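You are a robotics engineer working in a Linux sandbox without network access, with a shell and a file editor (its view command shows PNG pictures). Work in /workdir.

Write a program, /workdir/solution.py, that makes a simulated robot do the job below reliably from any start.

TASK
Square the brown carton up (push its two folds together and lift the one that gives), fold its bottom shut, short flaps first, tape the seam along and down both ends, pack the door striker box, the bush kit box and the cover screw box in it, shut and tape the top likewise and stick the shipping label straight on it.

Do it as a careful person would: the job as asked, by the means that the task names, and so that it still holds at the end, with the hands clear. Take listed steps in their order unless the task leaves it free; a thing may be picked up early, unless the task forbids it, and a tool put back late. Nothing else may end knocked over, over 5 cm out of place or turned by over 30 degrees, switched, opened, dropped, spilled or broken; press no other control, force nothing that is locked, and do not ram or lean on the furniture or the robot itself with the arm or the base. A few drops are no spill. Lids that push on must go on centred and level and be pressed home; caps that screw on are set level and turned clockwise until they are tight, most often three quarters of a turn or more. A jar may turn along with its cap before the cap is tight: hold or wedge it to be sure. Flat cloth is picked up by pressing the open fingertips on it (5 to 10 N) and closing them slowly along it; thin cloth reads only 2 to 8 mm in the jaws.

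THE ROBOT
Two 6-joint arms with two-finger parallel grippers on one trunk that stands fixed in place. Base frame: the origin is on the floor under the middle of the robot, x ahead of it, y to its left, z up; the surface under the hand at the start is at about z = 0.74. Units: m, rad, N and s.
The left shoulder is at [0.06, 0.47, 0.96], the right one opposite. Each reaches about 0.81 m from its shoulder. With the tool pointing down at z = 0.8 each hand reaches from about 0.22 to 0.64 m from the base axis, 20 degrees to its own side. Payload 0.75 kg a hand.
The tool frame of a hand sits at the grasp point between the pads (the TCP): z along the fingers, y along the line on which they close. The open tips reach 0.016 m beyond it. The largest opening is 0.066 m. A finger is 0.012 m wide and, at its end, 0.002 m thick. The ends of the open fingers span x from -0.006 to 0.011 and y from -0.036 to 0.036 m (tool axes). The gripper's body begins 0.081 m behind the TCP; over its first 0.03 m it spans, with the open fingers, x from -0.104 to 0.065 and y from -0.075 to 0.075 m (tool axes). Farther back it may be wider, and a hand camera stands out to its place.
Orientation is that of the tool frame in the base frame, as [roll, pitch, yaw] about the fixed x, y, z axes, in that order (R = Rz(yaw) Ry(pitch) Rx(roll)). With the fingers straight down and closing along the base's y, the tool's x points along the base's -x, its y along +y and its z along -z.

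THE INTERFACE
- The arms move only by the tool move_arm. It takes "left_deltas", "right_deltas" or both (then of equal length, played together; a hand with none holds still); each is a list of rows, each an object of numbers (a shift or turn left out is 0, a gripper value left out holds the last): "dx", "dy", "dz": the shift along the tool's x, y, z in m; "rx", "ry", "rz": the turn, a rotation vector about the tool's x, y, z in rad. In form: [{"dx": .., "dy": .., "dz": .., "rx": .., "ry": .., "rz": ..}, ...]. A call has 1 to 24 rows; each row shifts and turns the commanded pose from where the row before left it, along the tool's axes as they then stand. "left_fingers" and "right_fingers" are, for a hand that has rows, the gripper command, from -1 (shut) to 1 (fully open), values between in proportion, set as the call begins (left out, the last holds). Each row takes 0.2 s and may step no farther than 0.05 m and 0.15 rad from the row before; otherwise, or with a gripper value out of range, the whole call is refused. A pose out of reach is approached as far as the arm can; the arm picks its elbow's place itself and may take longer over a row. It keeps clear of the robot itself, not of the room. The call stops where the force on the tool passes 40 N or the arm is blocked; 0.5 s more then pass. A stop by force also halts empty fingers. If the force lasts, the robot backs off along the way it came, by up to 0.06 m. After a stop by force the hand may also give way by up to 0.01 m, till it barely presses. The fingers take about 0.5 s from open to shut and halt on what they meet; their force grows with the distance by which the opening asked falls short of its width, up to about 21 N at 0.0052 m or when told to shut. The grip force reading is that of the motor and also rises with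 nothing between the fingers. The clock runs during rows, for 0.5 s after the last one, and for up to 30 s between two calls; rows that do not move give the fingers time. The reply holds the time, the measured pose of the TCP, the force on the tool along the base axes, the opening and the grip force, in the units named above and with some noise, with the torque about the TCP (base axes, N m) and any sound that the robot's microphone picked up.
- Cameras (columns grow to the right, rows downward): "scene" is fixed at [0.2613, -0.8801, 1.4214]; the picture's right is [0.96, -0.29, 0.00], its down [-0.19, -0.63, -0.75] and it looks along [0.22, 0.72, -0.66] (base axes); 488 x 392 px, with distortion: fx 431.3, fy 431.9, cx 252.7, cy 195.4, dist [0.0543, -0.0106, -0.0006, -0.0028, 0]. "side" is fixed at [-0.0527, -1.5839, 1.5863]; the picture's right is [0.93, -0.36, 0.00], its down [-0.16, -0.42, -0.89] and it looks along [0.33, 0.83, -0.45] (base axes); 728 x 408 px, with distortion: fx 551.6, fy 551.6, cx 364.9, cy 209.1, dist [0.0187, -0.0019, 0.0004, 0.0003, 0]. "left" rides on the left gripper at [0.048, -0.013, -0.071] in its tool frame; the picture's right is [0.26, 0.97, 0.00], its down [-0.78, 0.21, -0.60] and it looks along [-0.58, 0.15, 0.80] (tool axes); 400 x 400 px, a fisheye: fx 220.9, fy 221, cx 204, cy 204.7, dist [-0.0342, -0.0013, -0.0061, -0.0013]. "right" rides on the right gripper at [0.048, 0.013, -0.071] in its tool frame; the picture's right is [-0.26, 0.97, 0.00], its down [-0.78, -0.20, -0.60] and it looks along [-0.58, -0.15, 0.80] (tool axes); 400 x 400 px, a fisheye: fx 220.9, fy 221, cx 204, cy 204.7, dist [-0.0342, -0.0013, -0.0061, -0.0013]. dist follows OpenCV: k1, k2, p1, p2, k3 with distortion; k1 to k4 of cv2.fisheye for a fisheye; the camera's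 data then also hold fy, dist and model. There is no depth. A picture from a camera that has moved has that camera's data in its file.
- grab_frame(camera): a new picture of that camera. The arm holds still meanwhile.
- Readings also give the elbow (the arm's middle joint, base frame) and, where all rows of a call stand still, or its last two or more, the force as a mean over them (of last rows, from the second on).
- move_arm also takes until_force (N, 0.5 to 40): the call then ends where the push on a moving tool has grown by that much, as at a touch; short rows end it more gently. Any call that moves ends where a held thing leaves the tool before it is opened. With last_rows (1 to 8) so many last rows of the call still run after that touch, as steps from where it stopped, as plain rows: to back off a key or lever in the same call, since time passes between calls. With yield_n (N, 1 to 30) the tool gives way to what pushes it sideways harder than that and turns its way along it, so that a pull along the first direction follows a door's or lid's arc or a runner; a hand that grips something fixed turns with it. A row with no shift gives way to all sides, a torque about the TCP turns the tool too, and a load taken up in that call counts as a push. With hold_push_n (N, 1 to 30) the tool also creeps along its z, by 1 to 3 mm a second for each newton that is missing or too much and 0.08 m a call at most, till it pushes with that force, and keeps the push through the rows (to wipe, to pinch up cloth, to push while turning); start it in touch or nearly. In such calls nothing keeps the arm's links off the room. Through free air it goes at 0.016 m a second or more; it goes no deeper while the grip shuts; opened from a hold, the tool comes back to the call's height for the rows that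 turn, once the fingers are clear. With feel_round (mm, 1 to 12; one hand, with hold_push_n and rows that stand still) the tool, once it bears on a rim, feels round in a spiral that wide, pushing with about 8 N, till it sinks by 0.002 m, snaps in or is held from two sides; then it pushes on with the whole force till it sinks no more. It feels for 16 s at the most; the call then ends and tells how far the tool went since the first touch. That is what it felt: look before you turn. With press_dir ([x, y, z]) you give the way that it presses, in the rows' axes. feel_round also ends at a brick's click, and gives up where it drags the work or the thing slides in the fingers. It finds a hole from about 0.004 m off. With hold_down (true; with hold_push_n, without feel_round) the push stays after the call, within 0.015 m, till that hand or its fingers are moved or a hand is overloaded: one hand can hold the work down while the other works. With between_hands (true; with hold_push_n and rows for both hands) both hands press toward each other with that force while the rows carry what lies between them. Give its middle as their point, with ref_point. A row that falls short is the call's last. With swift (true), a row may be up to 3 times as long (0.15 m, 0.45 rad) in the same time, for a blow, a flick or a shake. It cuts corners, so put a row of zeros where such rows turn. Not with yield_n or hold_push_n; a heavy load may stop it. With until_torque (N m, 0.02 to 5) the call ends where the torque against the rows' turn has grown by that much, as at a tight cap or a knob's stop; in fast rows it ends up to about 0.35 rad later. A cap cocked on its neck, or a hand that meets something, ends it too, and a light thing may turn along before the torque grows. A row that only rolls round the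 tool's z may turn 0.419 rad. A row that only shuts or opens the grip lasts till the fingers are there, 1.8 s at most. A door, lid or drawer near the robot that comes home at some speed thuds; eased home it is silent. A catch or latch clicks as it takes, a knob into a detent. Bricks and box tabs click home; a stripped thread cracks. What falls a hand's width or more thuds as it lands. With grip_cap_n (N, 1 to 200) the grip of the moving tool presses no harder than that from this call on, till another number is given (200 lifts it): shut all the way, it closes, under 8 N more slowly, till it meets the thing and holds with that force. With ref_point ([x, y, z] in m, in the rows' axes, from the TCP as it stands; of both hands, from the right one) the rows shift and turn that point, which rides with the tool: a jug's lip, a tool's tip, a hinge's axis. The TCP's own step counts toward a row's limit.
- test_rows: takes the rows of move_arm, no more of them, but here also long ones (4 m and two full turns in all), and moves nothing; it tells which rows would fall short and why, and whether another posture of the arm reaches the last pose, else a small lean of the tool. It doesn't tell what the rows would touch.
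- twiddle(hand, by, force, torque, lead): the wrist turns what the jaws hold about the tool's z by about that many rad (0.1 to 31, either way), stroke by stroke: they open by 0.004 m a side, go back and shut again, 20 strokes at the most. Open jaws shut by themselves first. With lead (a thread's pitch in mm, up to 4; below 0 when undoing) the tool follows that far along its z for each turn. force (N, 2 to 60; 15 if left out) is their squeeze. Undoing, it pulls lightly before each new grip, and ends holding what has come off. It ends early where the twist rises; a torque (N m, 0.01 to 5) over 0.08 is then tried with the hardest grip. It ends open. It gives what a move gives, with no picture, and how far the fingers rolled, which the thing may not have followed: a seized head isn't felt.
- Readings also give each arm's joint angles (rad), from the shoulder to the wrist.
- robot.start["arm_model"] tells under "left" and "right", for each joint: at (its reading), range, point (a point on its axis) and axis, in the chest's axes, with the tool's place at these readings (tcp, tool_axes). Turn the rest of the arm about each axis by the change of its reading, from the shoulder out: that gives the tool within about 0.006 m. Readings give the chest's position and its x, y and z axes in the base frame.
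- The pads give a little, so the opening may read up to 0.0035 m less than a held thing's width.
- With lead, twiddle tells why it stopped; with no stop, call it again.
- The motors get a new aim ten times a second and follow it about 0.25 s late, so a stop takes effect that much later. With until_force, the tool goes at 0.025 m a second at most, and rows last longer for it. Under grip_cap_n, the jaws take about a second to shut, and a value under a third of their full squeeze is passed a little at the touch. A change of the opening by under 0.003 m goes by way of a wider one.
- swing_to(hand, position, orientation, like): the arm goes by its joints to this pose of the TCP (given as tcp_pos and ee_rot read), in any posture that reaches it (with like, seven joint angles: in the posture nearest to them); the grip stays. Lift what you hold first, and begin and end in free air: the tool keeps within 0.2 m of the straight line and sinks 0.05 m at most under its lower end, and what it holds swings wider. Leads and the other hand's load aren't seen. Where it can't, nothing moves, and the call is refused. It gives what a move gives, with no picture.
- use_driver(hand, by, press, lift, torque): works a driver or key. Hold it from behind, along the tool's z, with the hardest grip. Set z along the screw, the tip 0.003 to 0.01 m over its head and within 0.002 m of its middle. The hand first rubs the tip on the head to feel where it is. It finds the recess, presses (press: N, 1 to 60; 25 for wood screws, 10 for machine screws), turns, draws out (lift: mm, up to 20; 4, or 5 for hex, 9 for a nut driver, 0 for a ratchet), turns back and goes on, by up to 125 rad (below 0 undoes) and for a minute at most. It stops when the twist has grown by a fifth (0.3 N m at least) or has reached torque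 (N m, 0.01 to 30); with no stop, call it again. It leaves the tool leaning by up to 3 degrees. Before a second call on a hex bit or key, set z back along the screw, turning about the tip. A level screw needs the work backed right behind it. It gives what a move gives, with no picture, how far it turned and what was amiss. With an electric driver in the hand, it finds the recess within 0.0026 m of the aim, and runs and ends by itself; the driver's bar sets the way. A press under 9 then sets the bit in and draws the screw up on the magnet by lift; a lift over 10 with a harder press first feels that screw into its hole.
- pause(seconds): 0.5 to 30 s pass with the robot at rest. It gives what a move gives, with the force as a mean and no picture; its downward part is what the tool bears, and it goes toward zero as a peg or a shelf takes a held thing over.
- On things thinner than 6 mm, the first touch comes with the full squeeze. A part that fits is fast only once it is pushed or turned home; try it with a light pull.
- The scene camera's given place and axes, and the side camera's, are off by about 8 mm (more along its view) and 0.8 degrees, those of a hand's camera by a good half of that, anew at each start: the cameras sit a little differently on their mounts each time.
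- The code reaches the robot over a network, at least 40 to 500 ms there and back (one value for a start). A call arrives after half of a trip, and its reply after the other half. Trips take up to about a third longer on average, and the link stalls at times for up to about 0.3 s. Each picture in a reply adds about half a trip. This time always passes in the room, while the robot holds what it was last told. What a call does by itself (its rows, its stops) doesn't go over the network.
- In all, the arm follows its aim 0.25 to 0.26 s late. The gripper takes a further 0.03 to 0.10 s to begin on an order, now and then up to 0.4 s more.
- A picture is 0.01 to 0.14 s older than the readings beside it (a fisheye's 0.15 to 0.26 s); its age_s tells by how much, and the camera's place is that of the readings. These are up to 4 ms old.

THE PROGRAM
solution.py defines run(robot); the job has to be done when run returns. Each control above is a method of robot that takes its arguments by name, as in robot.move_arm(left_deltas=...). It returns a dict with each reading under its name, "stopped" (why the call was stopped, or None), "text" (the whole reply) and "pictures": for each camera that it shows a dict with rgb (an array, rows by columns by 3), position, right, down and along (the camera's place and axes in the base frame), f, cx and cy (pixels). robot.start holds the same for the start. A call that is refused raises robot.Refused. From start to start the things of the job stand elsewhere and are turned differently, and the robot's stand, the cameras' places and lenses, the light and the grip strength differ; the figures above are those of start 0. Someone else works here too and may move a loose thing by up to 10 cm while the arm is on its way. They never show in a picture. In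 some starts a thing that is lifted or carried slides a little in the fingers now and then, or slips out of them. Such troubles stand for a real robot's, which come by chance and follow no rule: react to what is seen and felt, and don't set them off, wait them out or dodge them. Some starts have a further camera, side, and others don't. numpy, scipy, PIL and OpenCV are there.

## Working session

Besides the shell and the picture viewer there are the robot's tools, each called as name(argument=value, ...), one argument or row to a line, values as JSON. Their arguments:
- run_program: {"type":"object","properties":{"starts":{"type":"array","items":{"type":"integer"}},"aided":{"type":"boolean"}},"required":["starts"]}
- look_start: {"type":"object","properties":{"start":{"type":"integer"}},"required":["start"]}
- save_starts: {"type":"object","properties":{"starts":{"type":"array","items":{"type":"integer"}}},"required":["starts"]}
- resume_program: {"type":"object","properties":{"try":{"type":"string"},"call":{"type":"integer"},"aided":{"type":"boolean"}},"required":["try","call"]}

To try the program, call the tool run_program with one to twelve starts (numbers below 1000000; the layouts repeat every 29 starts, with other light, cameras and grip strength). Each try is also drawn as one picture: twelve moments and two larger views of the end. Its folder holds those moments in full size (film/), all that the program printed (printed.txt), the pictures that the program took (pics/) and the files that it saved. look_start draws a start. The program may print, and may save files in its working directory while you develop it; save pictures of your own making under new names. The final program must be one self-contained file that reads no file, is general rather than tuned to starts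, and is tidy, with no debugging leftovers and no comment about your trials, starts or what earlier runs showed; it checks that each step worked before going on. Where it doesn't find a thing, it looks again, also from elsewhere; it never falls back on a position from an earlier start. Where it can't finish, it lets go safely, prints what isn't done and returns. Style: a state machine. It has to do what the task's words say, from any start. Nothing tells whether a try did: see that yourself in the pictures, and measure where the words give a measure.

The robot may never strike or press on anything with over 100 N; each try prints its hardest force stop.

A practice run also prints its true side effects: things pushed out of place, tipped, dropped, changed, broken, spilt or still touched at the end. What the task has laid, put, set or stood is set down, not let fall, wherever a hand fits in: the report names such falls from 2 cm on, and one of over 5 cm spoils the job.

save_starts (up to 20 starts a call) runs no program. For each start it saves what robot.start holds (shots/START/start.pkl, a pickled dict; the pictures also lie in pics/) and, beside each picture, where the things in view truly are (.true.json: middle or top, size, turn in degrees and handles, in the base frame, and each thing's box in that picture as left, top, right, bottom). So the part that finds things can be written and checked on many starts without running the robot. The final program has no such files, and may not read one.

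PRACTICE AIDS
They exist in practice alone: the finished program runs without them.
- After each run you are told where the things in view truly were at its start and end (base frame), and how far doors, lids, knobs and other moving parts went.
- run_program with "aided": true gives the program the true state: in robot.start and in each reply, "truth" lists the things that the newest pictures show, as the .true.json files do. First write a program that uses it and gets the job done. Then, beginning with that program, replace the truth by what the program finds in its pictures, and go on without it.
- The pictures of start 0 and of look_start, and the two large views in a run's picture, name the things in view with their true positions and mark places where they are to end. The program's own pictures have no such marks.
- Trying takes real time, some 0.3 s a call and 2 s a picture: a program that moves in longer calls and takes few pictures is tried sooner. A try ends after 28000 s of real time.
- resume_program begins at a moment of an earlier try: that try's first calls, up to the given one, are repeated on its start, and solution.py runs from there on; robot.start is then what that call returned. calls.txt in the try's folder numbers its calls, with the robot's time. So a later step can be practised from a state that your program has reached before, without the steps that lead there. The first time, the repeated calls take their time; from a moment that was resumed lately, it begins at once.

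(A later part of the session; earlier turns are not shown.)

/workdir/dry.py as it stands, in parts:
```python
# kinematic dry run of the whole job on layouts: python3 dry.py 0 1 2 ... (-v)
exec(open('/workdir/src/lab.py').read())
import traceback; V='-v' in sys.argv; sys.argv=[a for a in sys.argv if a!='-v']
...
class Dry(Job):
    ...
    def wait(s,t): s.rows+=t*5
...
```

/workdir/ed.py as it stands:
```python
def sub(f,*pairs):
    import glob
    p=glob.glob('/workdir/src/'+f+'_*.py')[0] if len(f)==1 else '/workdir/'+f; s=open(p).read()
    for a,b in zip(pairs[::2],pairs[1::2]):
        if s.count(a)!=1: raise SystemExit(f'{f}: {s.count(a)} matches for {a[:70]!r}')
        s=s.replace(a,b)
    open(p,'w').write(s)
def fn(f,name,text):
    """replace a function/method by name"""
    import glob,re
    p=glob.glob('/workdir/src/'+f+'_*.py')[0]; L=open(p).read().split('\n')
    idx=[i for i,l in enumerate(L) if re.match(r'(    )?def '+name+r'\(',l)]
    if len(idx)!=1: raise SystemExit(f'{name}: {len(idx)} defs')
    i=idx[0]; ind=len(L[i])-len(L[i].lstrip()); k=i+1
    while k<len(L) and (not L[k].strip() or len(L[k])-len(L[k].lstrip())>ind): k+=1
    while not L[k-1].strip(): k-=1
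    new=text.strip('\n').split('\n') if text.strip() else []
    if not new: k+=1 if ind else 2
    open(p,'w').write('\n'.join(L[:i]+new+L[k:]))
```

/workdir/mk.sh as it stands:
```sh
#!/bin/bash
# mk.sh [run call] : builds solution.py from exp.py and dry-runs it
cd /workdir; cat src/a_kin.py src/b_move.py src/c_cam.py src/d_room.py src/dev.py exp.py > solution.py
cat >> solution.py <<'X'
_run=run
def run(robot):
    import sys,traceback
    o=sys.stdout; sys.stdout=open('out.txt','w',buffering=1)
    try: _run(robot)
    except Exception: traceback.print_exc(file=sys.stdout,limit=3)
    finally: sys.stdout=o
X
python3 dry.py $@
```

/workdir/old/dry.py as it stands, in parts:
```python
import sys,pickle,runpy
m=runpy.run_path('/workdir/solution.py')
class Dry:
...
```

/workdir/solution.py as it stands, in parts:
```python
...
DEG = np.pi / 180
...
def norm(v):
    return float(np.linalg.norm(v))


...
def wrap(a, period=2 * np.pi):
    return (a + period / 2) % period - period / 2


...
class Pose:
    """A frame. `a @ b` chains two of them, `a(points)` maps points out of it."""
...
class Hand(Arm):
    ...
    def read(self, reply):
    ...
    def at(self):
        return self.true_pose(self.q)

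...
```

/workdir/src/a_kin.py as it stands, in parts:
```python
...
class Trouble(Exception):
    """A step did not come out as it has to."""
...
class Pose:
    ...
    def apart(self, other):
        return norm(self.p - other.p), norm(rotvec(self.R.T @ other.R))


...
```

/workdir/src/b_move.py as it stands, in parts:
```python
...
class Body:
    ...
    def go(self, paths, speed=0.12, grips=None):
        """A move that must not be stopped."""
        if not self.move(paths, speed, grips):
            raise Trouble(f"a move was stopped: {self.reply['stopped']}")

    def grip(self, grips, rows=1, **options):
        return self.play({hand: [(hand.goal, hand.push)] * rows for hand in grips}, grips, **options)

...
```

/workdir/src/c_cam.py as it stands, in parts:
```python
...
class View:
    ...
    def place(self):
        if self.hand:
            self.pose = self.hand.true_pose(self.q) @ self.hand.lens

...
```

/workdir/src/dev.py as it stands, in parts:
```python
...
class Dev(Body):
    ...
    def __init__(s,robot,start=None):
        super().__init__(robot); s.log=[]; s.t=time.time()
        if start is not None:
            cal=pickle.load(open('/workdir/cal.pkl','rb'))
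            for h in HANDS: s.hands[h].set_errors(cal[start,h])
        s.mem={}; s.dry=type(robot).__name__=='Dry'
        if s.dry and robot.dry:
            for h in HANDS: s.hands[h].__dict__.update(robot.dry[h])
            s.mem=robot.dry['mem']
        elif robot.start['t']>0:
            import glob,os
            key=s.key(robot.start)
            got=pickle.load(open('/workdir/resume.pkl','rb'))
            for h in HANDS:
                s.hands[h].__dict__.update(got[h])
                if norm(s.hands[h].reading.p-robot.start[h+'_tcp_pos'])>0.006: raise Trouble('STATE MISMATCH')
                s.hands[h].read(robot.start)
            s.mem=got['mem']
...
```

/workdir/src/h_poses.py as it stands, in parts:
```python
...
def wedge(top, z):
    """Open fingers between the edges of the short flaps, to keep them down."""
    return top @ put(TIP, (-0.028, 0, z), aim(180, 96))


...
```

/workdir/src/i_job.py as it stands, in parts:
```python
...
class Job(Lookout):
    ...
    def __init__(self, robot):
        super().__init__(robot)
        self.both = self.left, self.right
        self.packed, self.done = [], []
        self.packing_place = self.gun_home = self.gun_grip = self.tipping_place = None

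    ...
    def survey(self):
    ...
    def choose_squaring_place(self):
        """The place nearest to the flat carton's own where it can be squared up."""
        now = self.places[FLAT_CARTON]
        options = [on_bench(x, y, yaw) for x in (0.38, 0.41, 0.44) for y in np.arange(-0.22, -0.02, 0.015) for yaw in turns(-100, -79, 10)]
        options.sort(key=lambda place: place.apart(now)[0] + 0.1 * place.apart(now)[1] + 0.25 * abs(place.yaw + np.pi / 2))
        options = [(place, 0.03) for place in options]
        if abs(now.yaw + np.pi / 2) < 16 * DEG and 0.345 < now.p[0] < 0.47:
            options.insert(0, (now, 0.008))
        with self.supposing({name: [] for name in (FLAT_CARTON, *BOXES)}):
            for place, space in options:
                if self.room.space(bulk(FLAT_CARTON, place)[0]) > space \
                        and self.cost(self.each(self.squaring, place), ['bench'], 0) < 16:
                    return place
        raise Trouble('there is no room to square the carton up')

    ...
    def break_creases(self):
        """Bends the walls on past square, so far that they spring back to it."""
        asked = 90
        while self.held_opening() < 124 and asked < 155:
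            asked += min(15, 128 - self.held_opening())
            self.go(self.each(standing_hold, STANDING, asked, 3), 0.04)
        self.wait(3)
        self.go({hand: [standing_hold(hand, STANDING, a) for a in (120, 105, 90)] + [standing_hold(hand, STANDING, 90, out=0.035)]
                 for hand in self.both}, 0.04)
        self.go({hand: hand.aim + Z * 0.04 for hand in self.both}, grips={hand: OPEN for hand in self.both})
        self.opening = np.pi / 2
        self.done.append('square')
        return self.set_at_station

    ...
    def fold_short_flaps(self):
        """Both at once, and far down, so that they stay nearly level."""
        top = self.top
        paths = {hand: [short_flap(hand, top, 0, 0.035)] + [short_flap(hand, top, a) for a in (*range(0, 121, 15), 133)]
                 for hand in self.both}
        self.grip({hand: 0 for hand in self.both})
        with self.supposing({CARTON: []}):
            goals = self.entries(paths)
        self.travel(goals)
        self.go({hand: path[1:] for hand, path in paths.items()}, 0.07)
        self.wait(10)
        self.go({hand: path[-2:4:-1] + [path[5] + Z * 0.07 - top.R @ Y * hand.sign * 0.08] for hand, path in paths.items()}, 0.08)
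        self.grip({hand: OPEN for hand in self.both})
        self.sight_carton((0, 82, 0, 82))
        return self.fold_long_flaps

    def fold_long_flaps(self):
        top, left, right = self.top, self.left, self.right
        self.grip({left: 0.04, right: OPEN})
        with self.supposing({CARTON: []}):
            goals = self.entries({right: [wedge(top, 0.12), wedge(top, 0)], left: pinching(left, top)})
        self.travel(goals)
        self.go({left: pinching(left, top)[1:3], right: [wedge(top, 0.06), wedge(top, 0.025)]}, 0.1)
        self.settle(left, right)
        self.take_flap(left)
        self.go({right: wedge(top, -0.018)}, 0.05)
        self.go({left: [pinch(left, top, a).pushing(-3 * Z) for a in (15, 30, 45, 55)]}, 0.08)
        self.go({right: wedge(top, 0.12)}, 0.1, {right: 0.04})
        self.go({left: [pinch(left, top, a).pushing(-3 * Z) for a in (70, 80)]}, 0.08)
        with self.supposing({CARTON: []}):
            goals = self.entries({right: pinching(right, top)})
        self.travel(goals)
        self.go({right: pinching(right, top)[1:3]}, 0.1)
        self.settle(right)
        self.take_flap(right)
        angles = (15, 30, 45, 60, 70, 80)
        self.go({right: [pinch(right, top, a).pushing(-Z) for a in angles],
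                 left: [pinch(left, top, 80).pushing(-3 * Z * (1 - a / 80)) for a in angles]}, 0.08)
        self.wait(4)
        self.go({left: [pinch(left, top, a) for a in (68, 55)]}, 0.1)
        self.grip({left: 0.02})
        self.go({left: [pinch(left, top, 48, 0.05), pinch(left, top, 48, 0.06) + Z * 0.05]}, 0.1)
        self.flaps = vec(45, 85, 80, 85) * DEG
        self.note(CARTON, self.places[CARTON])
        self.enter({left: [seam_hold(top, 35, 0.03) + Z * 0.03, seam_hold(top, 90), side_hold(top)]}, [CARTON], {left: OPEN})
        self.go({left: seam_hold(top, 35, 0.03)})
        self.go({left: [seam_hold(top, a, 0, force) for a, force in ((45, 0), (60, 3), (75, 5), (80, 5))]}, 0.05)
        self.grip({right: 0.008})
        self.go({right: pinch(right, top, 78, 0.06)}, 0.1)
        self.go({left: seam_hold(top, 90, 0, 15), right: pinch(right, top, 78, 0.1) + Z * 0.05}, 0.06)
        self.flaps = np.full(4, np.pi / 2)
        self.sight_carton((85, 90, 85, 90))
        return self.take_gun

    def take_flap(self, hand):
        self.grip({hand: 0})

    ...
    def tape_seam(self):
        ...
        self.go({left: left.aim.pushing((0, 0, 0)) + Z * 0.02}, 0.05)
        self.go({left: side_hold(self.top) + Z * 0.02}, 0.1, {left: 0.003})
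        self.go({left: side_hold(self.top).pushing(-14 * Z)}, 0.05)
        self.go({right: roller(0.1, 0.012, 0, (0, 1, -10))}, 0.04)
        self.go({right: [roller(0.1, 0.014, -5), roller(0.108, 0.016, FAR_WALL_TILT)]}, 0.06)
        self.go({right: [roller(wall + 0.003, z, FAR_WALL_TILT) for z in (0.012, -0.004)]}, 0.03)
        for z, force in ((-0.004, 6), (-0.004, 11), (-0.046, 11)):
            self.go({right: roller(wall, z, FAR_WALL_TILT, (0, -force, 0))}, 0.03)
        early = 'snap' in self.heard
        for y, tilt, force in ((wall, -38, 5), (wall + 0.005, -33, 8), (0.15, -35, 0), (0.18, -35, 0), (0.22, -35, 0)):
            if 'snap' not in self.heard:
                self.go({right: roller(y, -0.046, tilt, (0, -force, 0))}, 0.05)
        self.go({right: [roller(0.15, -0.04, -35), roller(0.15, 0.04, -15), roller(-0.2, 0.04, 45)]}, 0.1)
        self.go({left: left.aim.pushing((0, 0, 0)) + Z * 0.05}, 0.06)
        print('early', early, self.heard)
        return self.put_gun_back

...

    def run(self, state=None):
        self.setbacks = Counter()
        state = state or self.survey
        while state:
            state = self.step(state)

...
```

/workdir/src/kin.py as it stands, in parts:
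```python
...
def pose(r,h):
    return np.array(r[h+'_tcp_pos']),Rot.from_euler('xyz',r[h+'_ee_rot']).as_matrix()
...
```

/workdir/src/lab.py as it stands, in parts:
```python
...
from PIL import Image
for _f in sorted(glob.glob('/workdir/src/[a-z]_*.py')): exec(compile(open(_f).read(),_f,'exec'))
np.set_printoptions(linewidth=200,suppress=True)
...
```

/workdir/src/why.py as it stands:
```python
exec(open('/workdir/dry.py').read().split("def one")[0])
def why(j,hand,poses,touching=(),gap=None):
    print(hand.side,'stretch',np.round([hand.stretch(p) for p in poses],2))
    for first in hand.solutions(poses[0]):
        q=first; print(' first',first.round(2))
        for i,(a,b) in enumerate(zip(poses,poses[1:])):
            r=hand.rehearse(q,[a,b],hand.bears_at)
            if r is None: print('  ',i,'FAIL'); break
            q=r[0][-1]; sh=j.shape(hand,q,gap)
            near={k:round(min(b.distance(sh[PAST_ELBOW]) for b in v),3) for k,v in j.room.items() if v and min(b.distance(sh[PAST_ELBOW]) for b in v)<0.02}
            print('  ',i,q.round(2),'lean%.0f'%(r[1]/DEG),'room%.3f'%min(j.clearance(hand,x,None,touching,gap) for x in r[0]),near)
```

```bash
cd /workdir; mv src/dev.py old/dev_last.py; mv mk.sh old/mk_last.sh; cat > src/wrap.py <<'E'


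# ================= development wrapper =================
import pickle, time, sys, types, traceback, os, io
np.set_printoptions(linewidth=220, suppress=True)
class _Pk(pickle.Pickler):
    def persistent_id(s,o):
        if isinstance(o,type) and globals().get(o.__name__) is o and o.__module__==Pose.__module__: return o.__name__
class _Un(pickle.Unpickler):
    def persistent_load(s,n): return globals()[n]
class Proxy:
    def __init__(s,r): s.r=r; s.start=r.start; s.Refused=r.Refused; s.n=0; s.last=None; s.T={}; s.t=r.start['t']
    def __getattr__(s,k):
        def f(**a):
            s.n+=1
            try: s.last=getattr(s.r,k)(**a)
            except s.Refused as e: print('   REFUSED',k,str(e)[:150]); raise
            s.t=s.last.get('t',s.t)
            for t in s.last.get('truth') or []: s.T[t['name']]=t
            return s.last
        return f
def _tr(T):
    o=[]
    for t in sorted(T or [],key=lambda t:t['name']):
        n=t['name']
        if 'now' in t:
            if abs(t['now'])>=1 and n[-9:]!='back wall': o.append(''.join(w[0] for w in n.split()[2:])+'=%g'%t['now'])
        elif n=='brown carton': o.append(f"yaw{t['yaw']:g} tilt{t['tilt']}")
        elif n=='brown carton inside': o.append('in'+str(t.get('centre') or t.get('top')).replace(' ',''))
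        elif 'tape' in n and 'gun' not in n: o.append(str({k:v for k,v in t.items() if k!='box'})[:200])
    return ' '.join(o)
def _i(v,k=1): return '('+','.join('%d'%round(x*k) for x in v)+')'
class Dev(Job):
    def __init__(s,robot):
        super().__init__(Proxy(robot)); s.log=[]; s.t0=time.time(); s.name=''; s.k=0
    def take(s,reply,moved):
        aims={h:h.aim for h in moved}
        super().take(reply,moved)
        extra=[l[:160] for l in reply['text'].split('\n') if l and not l.startswith(('t:','left_','right_','chest','right joints','left joints','stops so far'))]
        if s.name in CFG.get('v','') or reply['stopped'] or any('heard' in l or 'short' in l for l in extra):
            line=[f.lineno-LINE0 for f in traceback.extract_stack() if f.filename==Job.run.__code__.co_filename and LINE0<f.lineno<LINE1][-1:]
            print('  #%d L%s'%(s.robot.n,line[0] if line else ''),' '.join(h.side[0]+_i(aims[h].p,1e3)+'e'+_i(h.at.p-aims[h].p,1e3)+'F'+_i(h.force)+'g%.1f'%(h.gap*1e3) for h in moved),*extra)
    def picture(s,cam):
        v=super().picture(cam); r=s.robot.last
        s.log.append(dict(kind='pic',cam=cam,n=s.robot.n,state=s.name,pic=r['pictures'][cam],truth=r.get('truth'),q={k:h.q for k,h in s.hands.items()},errors={k:h.errors for k,h in s.hands.items()},gap={k:h.gap for k,h in s.hands.items()},mount=(v.pose.p,v.pose.R)))
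        return v
    def snap(s,*cams):
        for c in cams or ['scene']: s.picture(c)
        print('  #%d T'%s.robot.n,_tr(s.robot.last.get('truth')))
    def err(s,name):
        t=s.robot.T.get({FLAT_CARTON:'brown carton',GUN:'red tape gun','label':'shipping label'}.get(name,name)); p=s.places.get(name)
        if t and p is not None: return _i(p.p[:2]-t['centre'][:2],1e3)+'%.1f'%(wrap(p.yaw-(t['yaw']+90*(name=='label'))*DEG,np.pi*(1+(name in(FLAT_CARTON,GUN))))/DEG)
    def measure(s,name,views):
        ok=super().measure(name,views); p=s.places[name]; print('  #%d measure'%s.robot.n,name,ok,_i(p.p[:2],1e3),'%.0f'%(p.yaw/DEG),'err',s.err(name)); return ok
    def measure_carton(s,views,*a,**k):
        ok=super().measure_carton(views,*a,**k); p=s.places[CARTON]
        print('  #%d carton'%s.robot.n,ok,_i(p.p[:2],1e3),'%.1f'%(p.yaw/DEG),'op%.0f'%(s.opening/DEG),_i(s.flaps/DEG),'| T',_tr(s.robot.last.get('truth'))); return ok
    def learn_arms(s):
        super().learn_arms(); print('  learnt',s.err(FLAT_CARTON),*(_i(h.errors,1e3) for h in s.both))
    def save(s,name):
        d={k:v for k,v in s.__dict__.items() if k not in('robot','log','t0','reply')}
        with open('ck%02d.pkl'%s.k,'wb') as f: _Pk(f).dump((s.robot.n,name,d))
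        pickle.dump(s.log,open('log.pkl','wb'))
    def step(s,state):
        s.k+=1; s.name=state.__name__; s.save(s.name)
        print('[%d] %s #%d t%.0f r%.0f'%(s.k,s.name,s.robot.n,s.robot.t,time.time()-s.t0))
        if s.k>s.k0+1 and s.name in CFG.get('stop','').split(',') or sum(s.setbacks.values())-s.s0>int(CFG.get('fails',0)): s.snap(*s.fixed); return None
        return super().step(state)
HOOK
def run(robot):
    o=sys.stdout; sys.stdout=open('out.txt','w',buffering=1); j=Dev(robot); state=None
    try:
        if robot.start['t']>0:
            n,name,d=_Un(open('/workdir/resume.pkl','rb')).load(); j.__dict__.update(d); j.robot.n=n; j.k-=1
            for h in j.both:
                if norm(h.reading.p-robot.start[h.side+'_tcp_pos'])>0.004: raise Exception('STATE MISMATCH')
                h.read(robot.start)
            state=getattr(j,CFG.get('at',name))
        j.k0=j.k; j.s0=sum(j.setbacks.values()); state=state or j.survey
        while state: state=j.step(state)
    except Exception:
        print('\n'.join(l[:170] for l in traceback.format_exc(limit=-4).split('\n') if '^^' not in l)); j.snap(*j.fixed); j.k+=1; j.save('end'); print('[%d] end #%d'%(j.k,j.robot.n))
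    finally:
        pickle.dump(j.log,open('log.pkl','wb')); print('END t%.0f r%.0f'%(j.robot.t,time.time()-j.t0)); sys.stdout=o
E
cat > mk.py <<'E'
#!/usr/bin/env python3
# mk.py [from=RUN:K] [stop=state,..] [v=state,..] [at=state] [fails=N] [hook=file] | final
import sys,glob,shutil,re
cfg=dict(a.split('=') for a in sys.argv[1:] if '=' in a)
F=sorted(glob.glob('/workdir/src/[a-z]_*.py')); S=[open(f).read() for f in F]; src=''.join(S)
if 'final' not in sys.argv:
    l0=''.join(S[:-1]).count('\n')
    src+=f'\nCFG={cfg!r}; LINE0={l0}; LINE1={src.count(chr(10))}'+open('/workdir/src/wrap.py').read().replace('HOOK',open('/workdir/'+cfg['hook']).read() if 'hook' in cfg else '')
else: src=re.sub(r'.*# DEV\n','',src)
compile(src,'solution.py','exec'); open('/workdir/solution.py','w').write(src)
if 'from' in cfg:
    r,k=cfg['from'].split(':'); d,=glob.glob(f'/workdir/runs/{r.replace("_","_start")}'+('' if '_' in r else '_*'))
    shutil.copy(f'{d}/ck{int(k):02d}.pkl','/workdir/resume.pkl'); print(d.split('/')[-1],[l for l in open(d+'/out.txt') if l.startswith(f'[{k}]')])
print('built',src.count('\n'),'lines')
E
chmod +x mk.py; cat > out.sh <<'E'
#!/bin/bash
# out.sh [width] [run number] [grep]
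n=${2:-$(ls /workdir/runs | tail -1 | cut -d_ -f1)}; for d in /workdir/runs/${n/_/_start}*; do echo "== ${d##*/}"; grep -E "${3:-.}" $d/out.txt | cut -c1-${1:-200}; done
E
python3 - <<'E'
from ed import *
sub('i',"        self.packed, self.done = [], []","        self.packed, self.setbacks = [], Counter()","        self.done.append('square')\n","","""    def run(self, state=None):
        self.setbacks = Counter()
        state = state or self.survey
""","""    def run(self):
        state = self.survey
""","print('early', early, self.heard)","print('early', early, self.heard)  # DEV","early = 'snap' in self.heard","early = 'snap' in self.heard  # DEV")
E
./mk.py stop=fold_short_flaps v=square_up,break_creases
```

```text
built 1909 lines
```

```bash
cd /workdir; wc -l solution.py; grep -n '^CFG' solution.py; ls runs | tail -3
```

```text
1909 solution.py
1826:CFG={'stop': 'fold_short_flaps', 'v': 'square_up,break_creases'}; LINE0=1284; LINE1=1824
063_start13
064_start13
065_start13
```

run_program(
  starts=[13,18,6],
  aided=true,
)

```text
start 13: the program ran to its end; ended at 7725 s after 4192 calls; force stops 0; side effects: none; picture: runs/066_start13/film.png
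truly, at the start (base frame, m): brown carton middle [0.44, -0.125, 0.742], turned -90.0 degrees; door striker box middle [0.323, 0.072, 0.761], turned -169.0 degrees; brown carton inside top [0.395, -0.125, 0.818], turned -90.0 degrees; bush kit box middle [0.507, 0.082, 0.758], turned -10.0 degrees; cover screw box middle [0.472, 0.201, 0.755], turned -42.0 degrees; shipping label middle [0.588, 0.13, 0.815], turned -90.0 degrees; brown carton left bottom flap middle [0.355, -0.09, 0.748], turned to 0.0 degrees (shut 90.0, open 0.0); brown carton front bottom flap middle [0.351, -0.125, 0.742], turned to 0.0 degrees (shut 90.0, open 0.0); brown carton left wall middle [0.44, -0.09, 0.748], turned to 2.0 degrees (shut 90.0, open 0.0); brown carton back bottom flap middle [0.351, -0.275, 0.751], turned to 0.0 degrees (shut 90.0, open 0.0); brown carton back wall middle [0.44, -0.275, 0.751], turned to 178.0 degrees (shut 90.0, open 0.0); brown carton right bottom flap middle [0.355, -0.31, 0.744], turned to -0.0 degrees (shut 90.0, open 0.0); brown carton left top flap middle [0.525, -0.09, 0.748], turned to 0.0 degrees (shut 90.0, open 0.0); brown carton right wall middle [0.44, -0.31, 0.744], turned to 2.0 degrees (shut 90.0, open 0.0); brown carton front top flap middle [0.529, -0.125, 0.742], turned to 0.0 degrees (shut 90.0, open 0.0); brown carton back top flap middle [0.529, -0.275, 0.751], turned to 0.0 degrees (shut 90.0, open 0.0)
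truly, at the end (base frame, m): brown carton middle [0.315, -0.128, 0.866], turned -60.0 degrees; door striker box middle [0.324, 0.236, 0.761], turned -90.0 degrees; brown carton inside top [0.381, -0.089, 0.911], turned -60.0 degrees; bush kit box middle [0.544, 0.28, 0.758], turned -45.0 degrees; cover screw box middle [0.472, 0.201, 0.755], turned -42.0 degrees; shipping label middle [0.588, 0.13, 0.815], turned -90.0 degrees; brown carton left bottom flap middle [0.325, 0.007, 0.951], turned to 0.0 degrees (shut 90.0, open 0.0); brown carton right bottom flap middle [0.438, -0.186, 0.951], turned to 0.0 degrees (shut 90.0, open 0.0); brown carton back bottom flap middle [0.448, -0.052, 0.955], turned to 0.0 degrees (shut 90.0, open 0.0); brown carton front bottom flap middle [0.315, -0.128, 0.955], turned to 0.0 degrees (shut 90.0, open 0.0); brown carton left wall middle [0.325, 0.007, 0.866], turned to 89.3 degrees (shut 90.0, open 0.0); brown carton right wall middle [0.438, -0.186, 0.866], turned to 89.3 degrees (shut 90.0, open 0.0); brown carton back wall middle [0.448, -0.052, 0.866], turned to 90.7 degrees (shut 90.0, open 0.0); brown carton left top flap middle [0.325, 0.007, 0.782], turned to 0.0 degrees (shut 90.0, open 0.0); brown carton right top flap middle [0.438, -0.186, 0.782], turned to 0.0 degrees (shut 90.0, open 0.0); brown carton back top flap middle [0.448, -0.052, 0.778], turned to 0.1 degrees (shut 90.0, open 0.0)
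truly, parts that move: brown carton left bottom flap turns from 90 (shut) to 0 (open) degrees: 0 at the start, 0 to 0 on the way, 0 at the end; brown carton front bottom flap turns from 90 (shut) to 0 (open) degrees: 0 at the start, 0 to 0.1 on the way, 0 at the end; brown carton left wall turns from 90 (shut) to 0 (open) degrees: 2 at the start, 2 to 129.5 on the way, 89.3 at the end; brown carton back bottom flap turns from 90 (shut) to 0 (open) degrees: 0 at the start, 0 to 0 on the way, 0 at the end; brown carton back wall turns from 90 (shut) to 0 (open) degrees: 178 at the start, 50.5 to 178 on the way, 90.7 at the end; brown carton right bottom flap turns from 90 (shut) to 0 (open) degrees: -0 at the start, -0 to -0 on the way, 0 at the end; brown carton left top flap turns from 90 (shut) to 0 (open) degrees: 0 at the start, 0 to 0 on the way, 0 at the end; brown carton right wall turns from 90 (shut) to 0 (open) degrees: 2 at the start, 2 to 129.5 on the way, 89.3 at the end

start 18: the program ran to its end; ended at 295 s after 142 calls; force stops 0; side effects: none; picture: runs/066_start18/film.png
truly, at the start (base frame, m): brown carton middle [0.393, -0.068, 0.742], turned -86.0 degrees; door striker box middle [0.352, 0.178, 0.761], turned -72.0 degrees; brown carton inside top [0.348, -0.072, 0.818], turned -86.0 degrees; bush kit box middle [0.536, 0.183, 0.758], turned 117.0 degrees; cover screw box middle [0.32, 0.33, 0.755], turned -131.0 degrees; shipping label middle [0.656, 0.194, 0.815], turned -73.0 degrees; brown carton front bottom flap middle [0.304, -0.075, 0.742], turned to 0.0 degrees (shut 90.0, open 0.0); brown carton left bottom flap middle [0.305, -0.04, 0.748], turned to 0.0 degrees (shut 90.0, open 0.0); brown carton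 left wall middle [0.39, -0.033, 0.748], turned to 2.0 degrees (shut 90.0, open 0.0); brown carton back bottom flap middle [0.315, -0.224, 0.751], turned to 0.0 degrees (shut 90.0, open 0.0); brown carton back wall middle [0.404, -0.218, 0.751], turned to 178.0 degrees (shut 90.0, open 0.0); brown carton right bottom flap middle [0.321, -0.259, 0.744], turned to -0.0 degrees (shut 90.0, open 0.0); brown carton right wall middle [0.406, -0.253, 0.744], turned to 2.0 degrees (shut 90.0, open 0.0); brown carton left top flap middle [0.475, -0.027, 0.748], turned to 0.0 degrees (shut 90.0, open 0.0); brown carton front top flap middle [0.481, -0.062, 0.742], turned to 0.0 degrees (shut 90.0, open 0.0); brown carton back top flap middle [0.492, -0.211, 0.751], turned to 0.0 degrees (shut 90.0, open 0.0)
truly, at the end (base frame, m): brown carton middle [0.313, -0.127, 0.866], turned -60.0 degrees; door striker box middle [0.424, 0.262, 0.761], turned -45.0 degrees; brown carton inside top [0.379, -0.088, 0.911], turned -60.0 degrees; bush kit box middle [0.536, 0.183, 0.758], turned 117.0 degrees; cover screw box middle [0.32, 0.33, 0.755], turned -131.0 degrees; shipping label middle [0.656, 0.194, 0.815], turned -73.0 degrees; brown carton right bottom flap middle [0.435, -0.185, 0.951], turned to -0.0 degrees (shut 90.0, open 0.0); brown carton left bottom flap middle [0.323, 0.009, 0.951], turned to 0.0 degrees (shut 90.0, open 0.0); brown carton front bottom flap middle [0.313, -0.127, 0.955], turned to 0.0 degrees (shut 90.0, open 0.0); brown carton right wall middle [0.435, -0.185, 0.866], turned to 90.1 degrees (shut 90.0, open 0.0); brown carton back bottom flap middle [0.445, -0.049, 0.955], turned to 0.0 degrees (shut 90.0, open 0.0); brown carton left wall middle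 [0.323, 0.009, 0.866], turned to 90.1 degrees (shut 90.0, open 0.0); brown carton back wall middle [0.445, -0.049, 0.866], turned to 89.9 degrees (shut 90.0, open 0.0); brown carton right top flap middle [0.435, -0.185, 0.782], turned to -0.0 degrees (shut 90.0, open 0.0); brown carton left top flap middle [0.323, 0.009, 0.782], turned to 0.0 degrees (shut 90.0, open 0.0); brown carton front top flap middle [0.313, -0.127, 0.778], turned to 0.1 degrees (shut 90.0, open 0.0)
truly, parts that move: brown carton front bottom flap turns from 90 (shut) to 0 (open) degrees: 0 at the start, 0 to 0 on the way, 0 at the end; brown carton left bottom flap turns from 90 (shut) to 0 (open) degrees: 0 at the start, 0 to 0 on the way, 0 at the end; brown carton left wall turns from 90 (shut) to 0 (open) degrees: 2 at the start, 2 to 129 on the way, 90.1 at the end; brown carton back bottom flap turns from 90 (shut) to 0 (open) degrees: 0 at the start, 0 to 0 on the way, 0 at the end; brown carton back wall turns from 90 (shut) to 0 (open) degrees: 178 at the start, 51 to 178 on the way, 89.9 at the end; brown carton right bottom flap turns from 90 (shut) to 0 (open) degrees: -0 at the start, -0 to -0 on the way, -0 at the end; brown carton right wall turns from 90 (shut) to 0 (open) degrees: 2 at the start, 2 to 129 on the way, 90.1 at the end; brown carton left top flap turns from 90 (shut) to 0 (open) degrees: 0 at the start, 0 to 0 on the way, 0 at the end

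start 6: the program ran to its end; ended at 252 s after 147 calls; force stops 0; side effects: none; picture: runs/066_start6/film.png
truly, at the start (base frame, m): brown carton middle [0.44, -0.125, 0.742], turned -90.0 degrees; door striker box middle [0.448, 0.115, 0.761], turned -111.0 degrees; brown carton inside top [0.395, -0.125, 0.818], turned -90.0 degrees; bush kit box middle [0.497, 0.229, 0.758], turned 11.0 degrees; cover screw box middle [0.334, 0.223, 0.755], turned -104.0 degrees; shipping label middle [0.588, 0.13, 0.815], turned -90.0 degrees; brown carton left bottom flap middle [0.355, -0.09, 0.748], turned to 0.0 degrees (shut 90.0, open 0.0); brown carton front bottom flap middle [0.351, -0.125, 0.742], turned to 0.0 degrees (shut 90.0, open 0.0); brown carton left wall middle [0.44, -0.09, 0.748], turned to 2.0 degrees (shut 90.0, open 0.0); brown carton back bottom flap middle [0.351, -0.275, 0.751], turned to 0.0 degrees (shut 90.0, open 0.0); brown carton back wall middle [0.44, -0.275, 0.751], turned to 178.0 degrees (shut 90.0, open 0.0); brown carton left top flap middle [0.525, -0.09, 0.748], turned to 0.0 degrees (shut 90.0, open 0.0); brown carton right bottom flap middle [0.355, -0.31, 0.744], turned to -0.0 degrees (shut 90.0, open 0.0); brown carton front top flap middle [0.529, -0.125, 0.742], turned to 0.0 degrees (shut 90.0, open 0.0); brown carton right wall middle [0.44, -0.31, 0.744], turned to 2.0 degrees (shut 90.0, open 0.0); brown carton back top flap middle [0.529, -0.275, 0.751], turned to 0.0 degrees (shut 90.0, open 0.0)
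truly, at the end (base frame, m): brown carton middle [0.303, -0.121, 0.866], turned -61.0 degrees; door striker box middle [0.452, 0.34, 0.761], turned -180.0 degrees; brown carton inside top [0.37, -0.083, 0.911], turned -61.0 degrees; bush kit box middle [0.497, 0.229, 0.758], turned 11.0 degrees; shipping label middle [0.588, 0.13, 0.815], turned -90.0 degrees; brown carton right bottom flap middle [0.424, -0.181, 0.951], turned to -0.0 degrees (shut 90.0, open 0.0); brown carton left bottom flap middle [0.315, 0.015, 0.951], turned to 0.0 degrees (shut 90.0, open 0.0); brown carton front bottom flap middle [0.303, -0.121, 0.955], turned to 0.0 degrees (shut 90.0, open 0.0); brown carton back bottom flap middle [0.436, -0.045, 0.955], turned to 0.0 degrees (shut 90.0, open 0.0); brown carton right wall middle [0.424, -0.181, 0.866], turned to 90.4 degrees (shut 90.0, open 0.0); brown carton left wall middle [0.315, 0.015, 0.866], turned to 90.4 degrees (shut 90.0, open 0.0); brown carton back wall middle [0.436, -0.045, 0.866], turned to 89.6 degrees (shut 90.0, open 0.0); brown carton right top flap middle [0.424, -0.181, 0.782], turned to 0.0 degrees (shut 90.0, open 0.0); brown carton left top flap middle [0.315, 0.015, 0.782], turned to 0.0 degrees (shut 90.0, open 0.0); brown carton front top flap middle [0.303, -0.12, 0.778], turned to 0.3 degrees (shut 90.0, open 0.0); brown carton back top flap middle [0.436, -0.045, 0.778], turned to -0.1 degrees (shut 90.0, open 0.0)
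truly, parts that move: brown carton left bottom flap turns from 90 (shut) to 0 (open) degrees: 0 at the start, 0 to 0 on the way, 0 at the end; brown carton front bottom flap turns from 90 (shut) to 0 (open) degrees: 0 at the start, 0 to 0 on the way, 0 at the end; brown carton left wall turns from 90 (shut) to 0 (open) degrees: 2 at the start, 2 to 128.5 on the way, 90.4 at the end; brown carton back bottom flap turns from 90 (shut) to 0 (open) degrees: 0 at the start, 0 to 0 on the way, 0 at the end; brown carton back wall turns from 90 (shut) to 0 (open) degrees: 178 at the start, 51.5 to 178 on the way, 89.6 at the end; brown carton left top flap turns from 90 (shut) to 0 (open) degrees: 0 at the start, 0 to 0 on the way, 0 at the end; brown carton right bottom flap turns from 90 (shut) to 0 (open) degrees: -0 at the start, -0 to -0 on the way, -0 at the end; brown carton front top flap turns from 90 (shut) to 0 (open) degrees: 0 at the start, 0 to 0.3 on the way, 0.3 at the end
```

```bash
cd /workdir; ./out.sh 170 066_18 | head -70; ./out.sh 170 066_13 | head -24;  ./out.sh 170 066 '^END'; wc -l runs/066_start13/out.txt
```

```text
== 066_start18
[1] survey #0 t0 r0
  learnt (-5,-1)-0.1 (1,5,-3,5,28,10,1,1,-1,-2,0,-1,6,4,-5,1) (3,-5,-1,-10,26,-41,-1,0,-2,0,5,-1,-3,-3,-4,-6)
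  #59 measure tape gun True (479,-416) 9 err (-5,0)-0.5
  #62 measure label True (651,193) 16 err (-5,-1)-0.8
  #65 measure cover screw box True (316,330) 48 err (-4,0)-1.3
  #68 measure bush kit box True (531,182) 119 err (-5,-1)2.1
  #71 measure door striker box True (348,178) 109 err (-4,0)0.9
[2] make_room #71 t161 r143
  #75 measure door striker box True (348,178) 109 err (-4,0)0.7
[3] make_room #83 t186 r163
[4] square_up #83 t186 r163
  #84 L277 l(418,262,842)e(2,1,0)F(2,-1,-3)g0.0 r(414,-432,937)e(-1,0,-4)F(1,0,1)g0.0
  #85 L277 l(376,63,816)e(1,1,0)F(-3,4,2)g0.0
  #86 L277 r(404,-349,824)e(-1,3,-1)F(-3,0,1)g0.0
  #87 L278 
  #89 L278 
  #91 measure flat carton True (387,-70) -86 err (-6,-2)-0.1
  #92 L255 l(376,63,754)e(0,1,-1)F(-3,4,6)g0.0 r(404,-350,756)e(-5,1,-3)F(-5,0,6)g0.0
  #93 L260 l(376,59,754)e(1,0,0)F(-3,4,2)g0.0 r(404,-346,761)e(-2,-1,-1)F(1,0,-2)g0.0
  #94 L261 l(377,51,754)e(-1,-1,1)F(-3,6,3)g0.0 r(403,-338,760)e(-1,1,1)F(-3,-2,0)g0.0
  #95 L260 l(376,59,754)e(-3,-2,-1)F(4,-4,-2)g0.0 r(404,-346,760)e(0,1,1)F(-1,0,1)g0.0
  #96 L261 l(377,51,754)e(-2,-1,1)F(-4,8,4)g0.0 r(403,-338,760)e(0,2,0)F(-3,-3,3)g0.0
  #97 L260 l(376,59,754)e(-3,-1,-1)F(3,-5,-3)g0.0 r(404,-346,761)e(1,0,1)F(4,0,-2)g0.0
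  #98 L261 l(377,51,754)e(-2,-1,1)F(-4,7,4)g0.0 r(403,-338,761)e(1,2,1)F(-1,-3,0)g0.0
  #99 L260 l(376,59,754)e(-3,-2,-1)F(3,-5,-3)g0.0 r(404,-346,760)e(3,1,2)F(2,1,2)g0.0
  #100 L261 l(377,51,754)e(-1,0,1)F(-3,6,3)g0.0 r(403,-338,760)e(-1,2,-1)F(-4,-1,2)g0.0
  #101 L266 l(377,51,754)e(-1,-1,1)F(-3,15,3)g0.0 r(403,-338,761)e(0,2,1)F(3,-14,-3)g0.0
  #102 L268 l(377,51,754)e(-1,-1,1)F(-4,19,5)g0.0 r(403,-338,761)e(0,2,1)F(4,-17,-1)g0.0
  #103 L268 l(377,51,754)e(-1,-2,1)F(0,15,4)g0.0 r(403,-337,771)e(-1,2,-1)F(6,-16,-3)g0.0
  #104 L268 l(377,51,754)e(-1,-2,1)F(1,12,4)g0.0 r(403,-337,781)e(-2,1,-1)F(4,-14,-2)g0.0
  #105 L268 l(377,51,754)e(-1,-2,1)F(0,11,3)g0.0 r(403,-334,794)e(-2,2,0)F(4,-12,0)g0.0
  #106 L268 l(377,51,754)e(-2,-1,1)F(0,9,3)g0.0 r(403,-330,811)e(-2,2,0)F(2,-10,0)g0.0
  #107 L268 l(377,52,753)e(-2,-1,1)F(-1,8,3)g0.0 r(402,-321,829)e(-2,2,0)F(1,-8,0)g0.0
  #108 L268 l(377,52,753)e(-2,-1,1)F(1,4,1)g0.0 r(401,-299,859)e(0,1,0)F(2,-5,-1)g0.0
  #109 L268 l(377,52,752)e(-2,-1,1)F(2,1,1)g0.0 r(399,-270,881)e(1,1,1)F(0,-3,1)g0.0
  #110 L268 l(377,52,752)e(-1,0,0)F(0,2,1)g0.0 r(397,-242,892)e(1,-1,0)F(-3,-3,3)g0.0
  #111 L286 l(303,37,869)e(4,4,49)F(-4,4,2)g0.0 r(451,-218,868)e(-8,-1,108)F(-5,-2,1)g0.0
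  #112 L286 l(303,37,869)e(1,1,1)F(-3,4,4)g0.0 r(451,-218,868)e(-2,2,1)F(2,-4,4)g0.0
[5] break_creases #112 t238 r224
  #113 L296 l(313,23,868)e(2,1,0)F(-4,5,4)g0.0 r(441,-203,868)e(-1,0,-1)F(3,-1,-4)g0.0
  #114 L296 l(323,8,869)e(2,1,0)F(-4,5,3)g0.0 r(431,-188,869)e(-3,1,-1)F(4,-1,-5)g0.0
  #115 L296 l(329,0,869)e(1,1,1)F(-4,5,2)g0.0 r(426,-180,868)e(-2,2,-1)F(4,-1,-5)g0.0
  #116 L297 
  #117 L298 l(283,66,868)e(0,0,-1)F(2,-2,-4)g0.0 r(471,-247,868)e(-1,1,0)F(-4,0,3)g0.0
  #118 L300 l(283,66,909)e(0,0,-1)F(2,-2,-4)g66.1 r(471,-247,908)e(-2,1,-1)F(5,0,-3)g66.1
[6] set_at_station #118 t252 r240
  #125 carton True (374,-90) -1.2 op88 (-1,0,-1,0) | T yaw-91 tilt90 in[0.379,-0.091,0.911] lw=91.7 rw=91.7
  #140 carton True (374,-89) 29.4 op89 (-1,0,0,0) | T yaw-60 tilt90 in[0.379,-0.088,0.911] lw=90.1 rw=90.1
[7] fold_short_flaps #140 t292 r287
  #142 T yaw-60 tilt90 in[0.379,-0.088,0.911] lw=90.1 rw=90.1
END t292 r289
== 066_start13
[1] survey #0 t0 r0
  learnt (-5,1)-0.1 (5,6,-7,-37,45,51,1,-1,0,0,3,5,-1,-2,2,-5) (7,-2,3,-27,23,-14,0,1,-1,0,2,-5,-1,-1,6,-12)
  #57 measure tape gun True (478,-515) 10 err (-6,1)-0.2
  #60 measure label True (582,133) -0 err (-6,3)-0.1
  #63 measure cover screw box True (467,203) 139 err (-5,2)0.7
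  #66 measure bush kit box True (503,84) 168 err (-4,2)-1.5
  #69 measure door striker box True (318,72) 10 err (-5,0)-0.7
[2] make_room #69 t122 r116
  #73 measure door striker box True (321,74) 11 err (-2,2)0.3
[3] make_room #81 t145 r139
  #85 measure bush kit box True (502,84) 169 err (-5,2)-0.8
[4] make_room #93 t166 r159
  #104 measure flat carton True (423,-122) -85 err (-5,1)0.2
[5] make_room #104 t186 r179
  #115 measure flat carton True (421,-121) -84 err (-6,1)-0.4
[6] make_room #115 t207 r202
  #126 measure flat carton True (422,-120) -84 err (-5,2)-0.4
[7] make_room #126 t227 r222
  #137 measure flat carton True (421,-119) -84 err (-5,2)-0.2
[8] make_room #137 t248 r241
  #148 measure flat carton True (421,-118) -84 err (-5,2)-0.2
[9] make_room #148 t268 r264
  #159 measure flat carton True (420,-118) -84 err (-5,1)-0.0
== 066_start13
END t7724 r6724
== 066_start18
END t292 r289
== 066_start6
END t251 r261
783 runs/066_start13/out.txt
```

```bash
cd /workdir; for d in runs/066*; do stat -c '%n %y' $d/ck01.pkl $d/out.txt | cut -c1-60; done; ./out.sh 150 066_6 'learnt|carton|^\['; python3 - <<'E'
from ed import *
sub('src/wrap.py',"            s.n+=1\n","            if time.time()-s.t0>float(CFG.get('limit',1300)) and k not in('grab_frame','pause'): raise TimeoutError('DEV real-time limit')\n            s.n+=1\n","s.T={}; s.t=","s.T={}; s.t0=time.time(); s.t=",
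"        if s.name in CFG.get('v','') or reply","        if moved and s.name in CFG.get('v','') or reply")
sub('i',"""                    return place
        raise Trouble('there is no room to square""","""                    return now if (np.array(place.apart(now)) < (0.016, 6 * DEG)).all() else place
        raise Trouble('there is no room to square""")
E
tail -3 runs/066_start18/calls.txt | cut -c1-150
```

```text
runs/066_start13/ck01.pkl 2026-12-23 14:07:57.670465432 +000
runs/066_start13/out.txt 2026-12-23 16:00:01.867336855 +0000
runs/066_start18/ck01.pkl 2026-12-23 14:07:56.983015363 +000
runs/066_start18/out.txt 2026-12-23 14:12:46.387029198 +0000
runs/066_start6/ck01.pkl 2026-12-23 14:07:58.041010554 +0000
runs/066_start6/out.txt 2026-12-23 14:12:19.239027901 +0000
== 066_start6
[1] survey #0 t0 r0
  learnt (7,-1)-0.3 (12,2,0,-39,-38,-8,0,-2,-1,-2,3,0,0,1,2,-3) (10,-2,-5,-44,-18,-1,1,2,-2,0,4,-1,1,-2,-3,-12)
[2] make_room #69 t127 r118
[3] make_room #81 t150 r139
  #92 measure flat carton True (444,-126) -91 err (6,0)-0.6
[4] make_room #92 t169 r156
[5] square_up #92 t169 r157
  #100 measure flat carton True (444,-127) -90 err (6,-1)-0.5
[6] break_creases #117 t207 r205
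[7] set_at_station #123 t219 r219
  #130 carton True (375,-91) -1.0 op90 (-1,0,-1,-1) | T yaw-91 tilt90 in[0.368,-0.091,0.911] lw=90.7 rw=90.7
  #145 carton True (377,-83) 28.7 op89 (-1,2,-1,-1) | T yaw-61 tilt90 in[0.37,-0.083,0.911] lw=90.4 rw=90.4
[8] fold_short_flaps #145 t251 r259
140 292.7 s grab_frame
141 293.7 s grab_frame
142 294.4 s grab_frame
```

```bash
cd /workdir; python3 - <<'E'
from ed import *
sub('i',"""        self.take_flap(left)
""","""        self.take_flap(left)
        self.snap()  # DEV
""","""        self.go({right: wedge(top, 0.12)}, 0.1""","""        self.snap()  # DEV
        self.go({right: wedge(top, 0.12)}, 0.1""","""        self.wait(4)
""","""        self.wait(4)
        self.snap()  # DEV
""","""        self.grip({right: 0.008})
""","""        self.snap()  # DEV
        self.grip({right: 0.008})
""","""        self.wait(10)
""","""        self.wait(10)
        self.snap()  # DEV
""","""        early = 'snap'""","""        self.snap()  # DEV
        early = 'snap'""")
E
./mk.py from=066_18:7 v=fold_short_flaps,fold_long_flaps,take_gun,tape_seam,put_gun_back,turn_over,pack stop=set_at_station
```

```text
066_start18 ['[7] fold_short_flaps #140 t292 r287\n']
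built 1916 lines
```

resume_program(
  try="066_start18",
  call=140,
  aided=true,
)

```text
start 18: the program ran to its end; ended at 531 s after 108 calls; force stops 0; side effects: none; picture: runs/067_start18/film.png
truly, at the start (base frame, m): brown carton middle [0.393, -0.068, 0.742], turned -86.0 degrees; door striker box middle [0.352, 0.178, 0.761], turned -72.0 degrees; brown carton inside top [0.348, -0.072, 0.818], turned -86.0 degrees; bush kit box middle [0.536, 0.183, 0.758], turned 117.0 degrees; cover screw box middle [0.32, 0.33, 0.755], turned -131.0 degrees; shipping label middle [0.656, 0.194, 0.815], turned -73.0 degrees; brown carton front bottom flap middle [0.304, -0.075, 0.742], turned to 0.0 degrees (shut 90.0, open 0.0); brown carton left bottom flap middle [0.305, -0.04, 0.748], turned to 0.0 degrees (shut 90.0, open 0.0); brown carton left wall middle [0.39, -0.033, 0.748], turned to 2.0 degrees (shut 90.0, open 0.0); brown carton back bottom flap middle [0.315, -0.224, 0.751], turned to 0.0 degrees (shut 90.0, open 0.0); brown carton back wall middle [0.404, -0.218, 0.751], turned to 178.0 degrees (shut 90.0, open 0.0); brown carton right bottom flap middle [0.321, -0.259, 0.744], turned to -0.0 degrees (shut 90.0, open 0.0); brown carton right wall middle [0.406, -0.253, 0.744], turned to 2.0 degrees (shut 90.0, open 0.0); brown carton left top flap middle [0.475, -0.027, 0.748], turned to 0.0 degrees (shut 90.0, open 0.0); brown carton front top flap middle [0.481, -0.062, 0.742], turned to 0.0 degrees (shut 90.0, open 0.0); brown carton back top flap middle [0.492, -0.211, 0.751], turned to 0.0 degrees (shut 90.0, open 0.0)
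truly, at the end (base frame, m): brown carton middle [0.278, 0.11, 0.866], turned -23.0 degrees; door striker box middle [0.424, 0.262, 0.761], turned -44.0 degrees; brown carton inside top [0.308, 0.181, 0.911], turned -23.0 degrees; bush kit box middle [0.536, 0.183, 0.758], turned 117.0 degrees; cover screw box middle [0.32, 0.33, 0.755], turned -131.0 degrees; shipping label middle [0.656, 0.194, 0.815], turned -73.0 degrees; brown carton right bottom flap middle [0.379, 0.152, 0.913], turned to 89.7 degrees (shut 90.0, open 0.0); brown carton front bottom flap middle [0.293, 0.145, 0.917], turned to 89.7 degrees (shut 90.0, open 0.0); brown carton right wall middle [0.414, 0.136, 0.866], turned to 87.7 degrees (shut 90.0, open 0.0); brown carton back bottom flap middle [0.329, 0.214, 0.917], turned to 89.7 degrees (shut 90.0, open 0.0); brown carton left bottom flap middle [0.243, 0.207, 0.913], turned to 89.7 degrees (shut 90.0, open 0.0); brown carton back wall middle [0.344, 0.249, 0.866], turned to 92.3 degrees (shut 90.0, open 0.0); brown carton right top flap middle [0.414, 0.136, 0.782], turned to -0.0 degrees (shut 90.0, open 0.0); brown carton front top flap middle [0.278, 0.109, 0.778], turned to -1.3 degrees (shut 90.0, open 0.0); brown carton left wall middle [0.208, 0.224, 0.866], turned to 87.7 degrees (shut 90.0, open 0.0); red tape gun middle [0.5, -0.421, 0.769], turned 11.0 degrees
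truly, parts that move: brown carton front bottom flap turns from 90 (shut) to 0 (open) degrees: 0 at the start, -0.6 to 90.3 on the way, 89.7 at the end; brown carton left bottom flap turns from 90 (shut) to 0 (open) degrees: 0 at the start, 0 to 126.9 on the way, 89.7 at the end; brown carton left wall turns from 90 (shut) to 0 (open) degrees: 2 at the start, 2 to 129 on the way, 87.7 at the end; brown carton back bottom flap turns from 90 (shut) to 0 (open) degrees: 0 at the start, -0.6 to 90.3 on the way, 89.7 at the end; brown carton back wall turns from 90 (shut) to 0 (open) degrees: 178 at the start, 51 to 178 on the way, 92.3 at the end; brown carton right bottom flap turns from 90 (shut) to 0 (open) degrees: -0 at the start, -0 to 126.6 on the way, 89.7 at the end; brown carton right wall turns from 90 (shut) to 0 (open) degrees: 2 at the start, 2 to 129 on the way, 87.7 at the end; brown carton left top flap turns from 90 (shut) to 0 (open) degrees: 0 at the start, 0 to 0 on the way, 0 at the end
```

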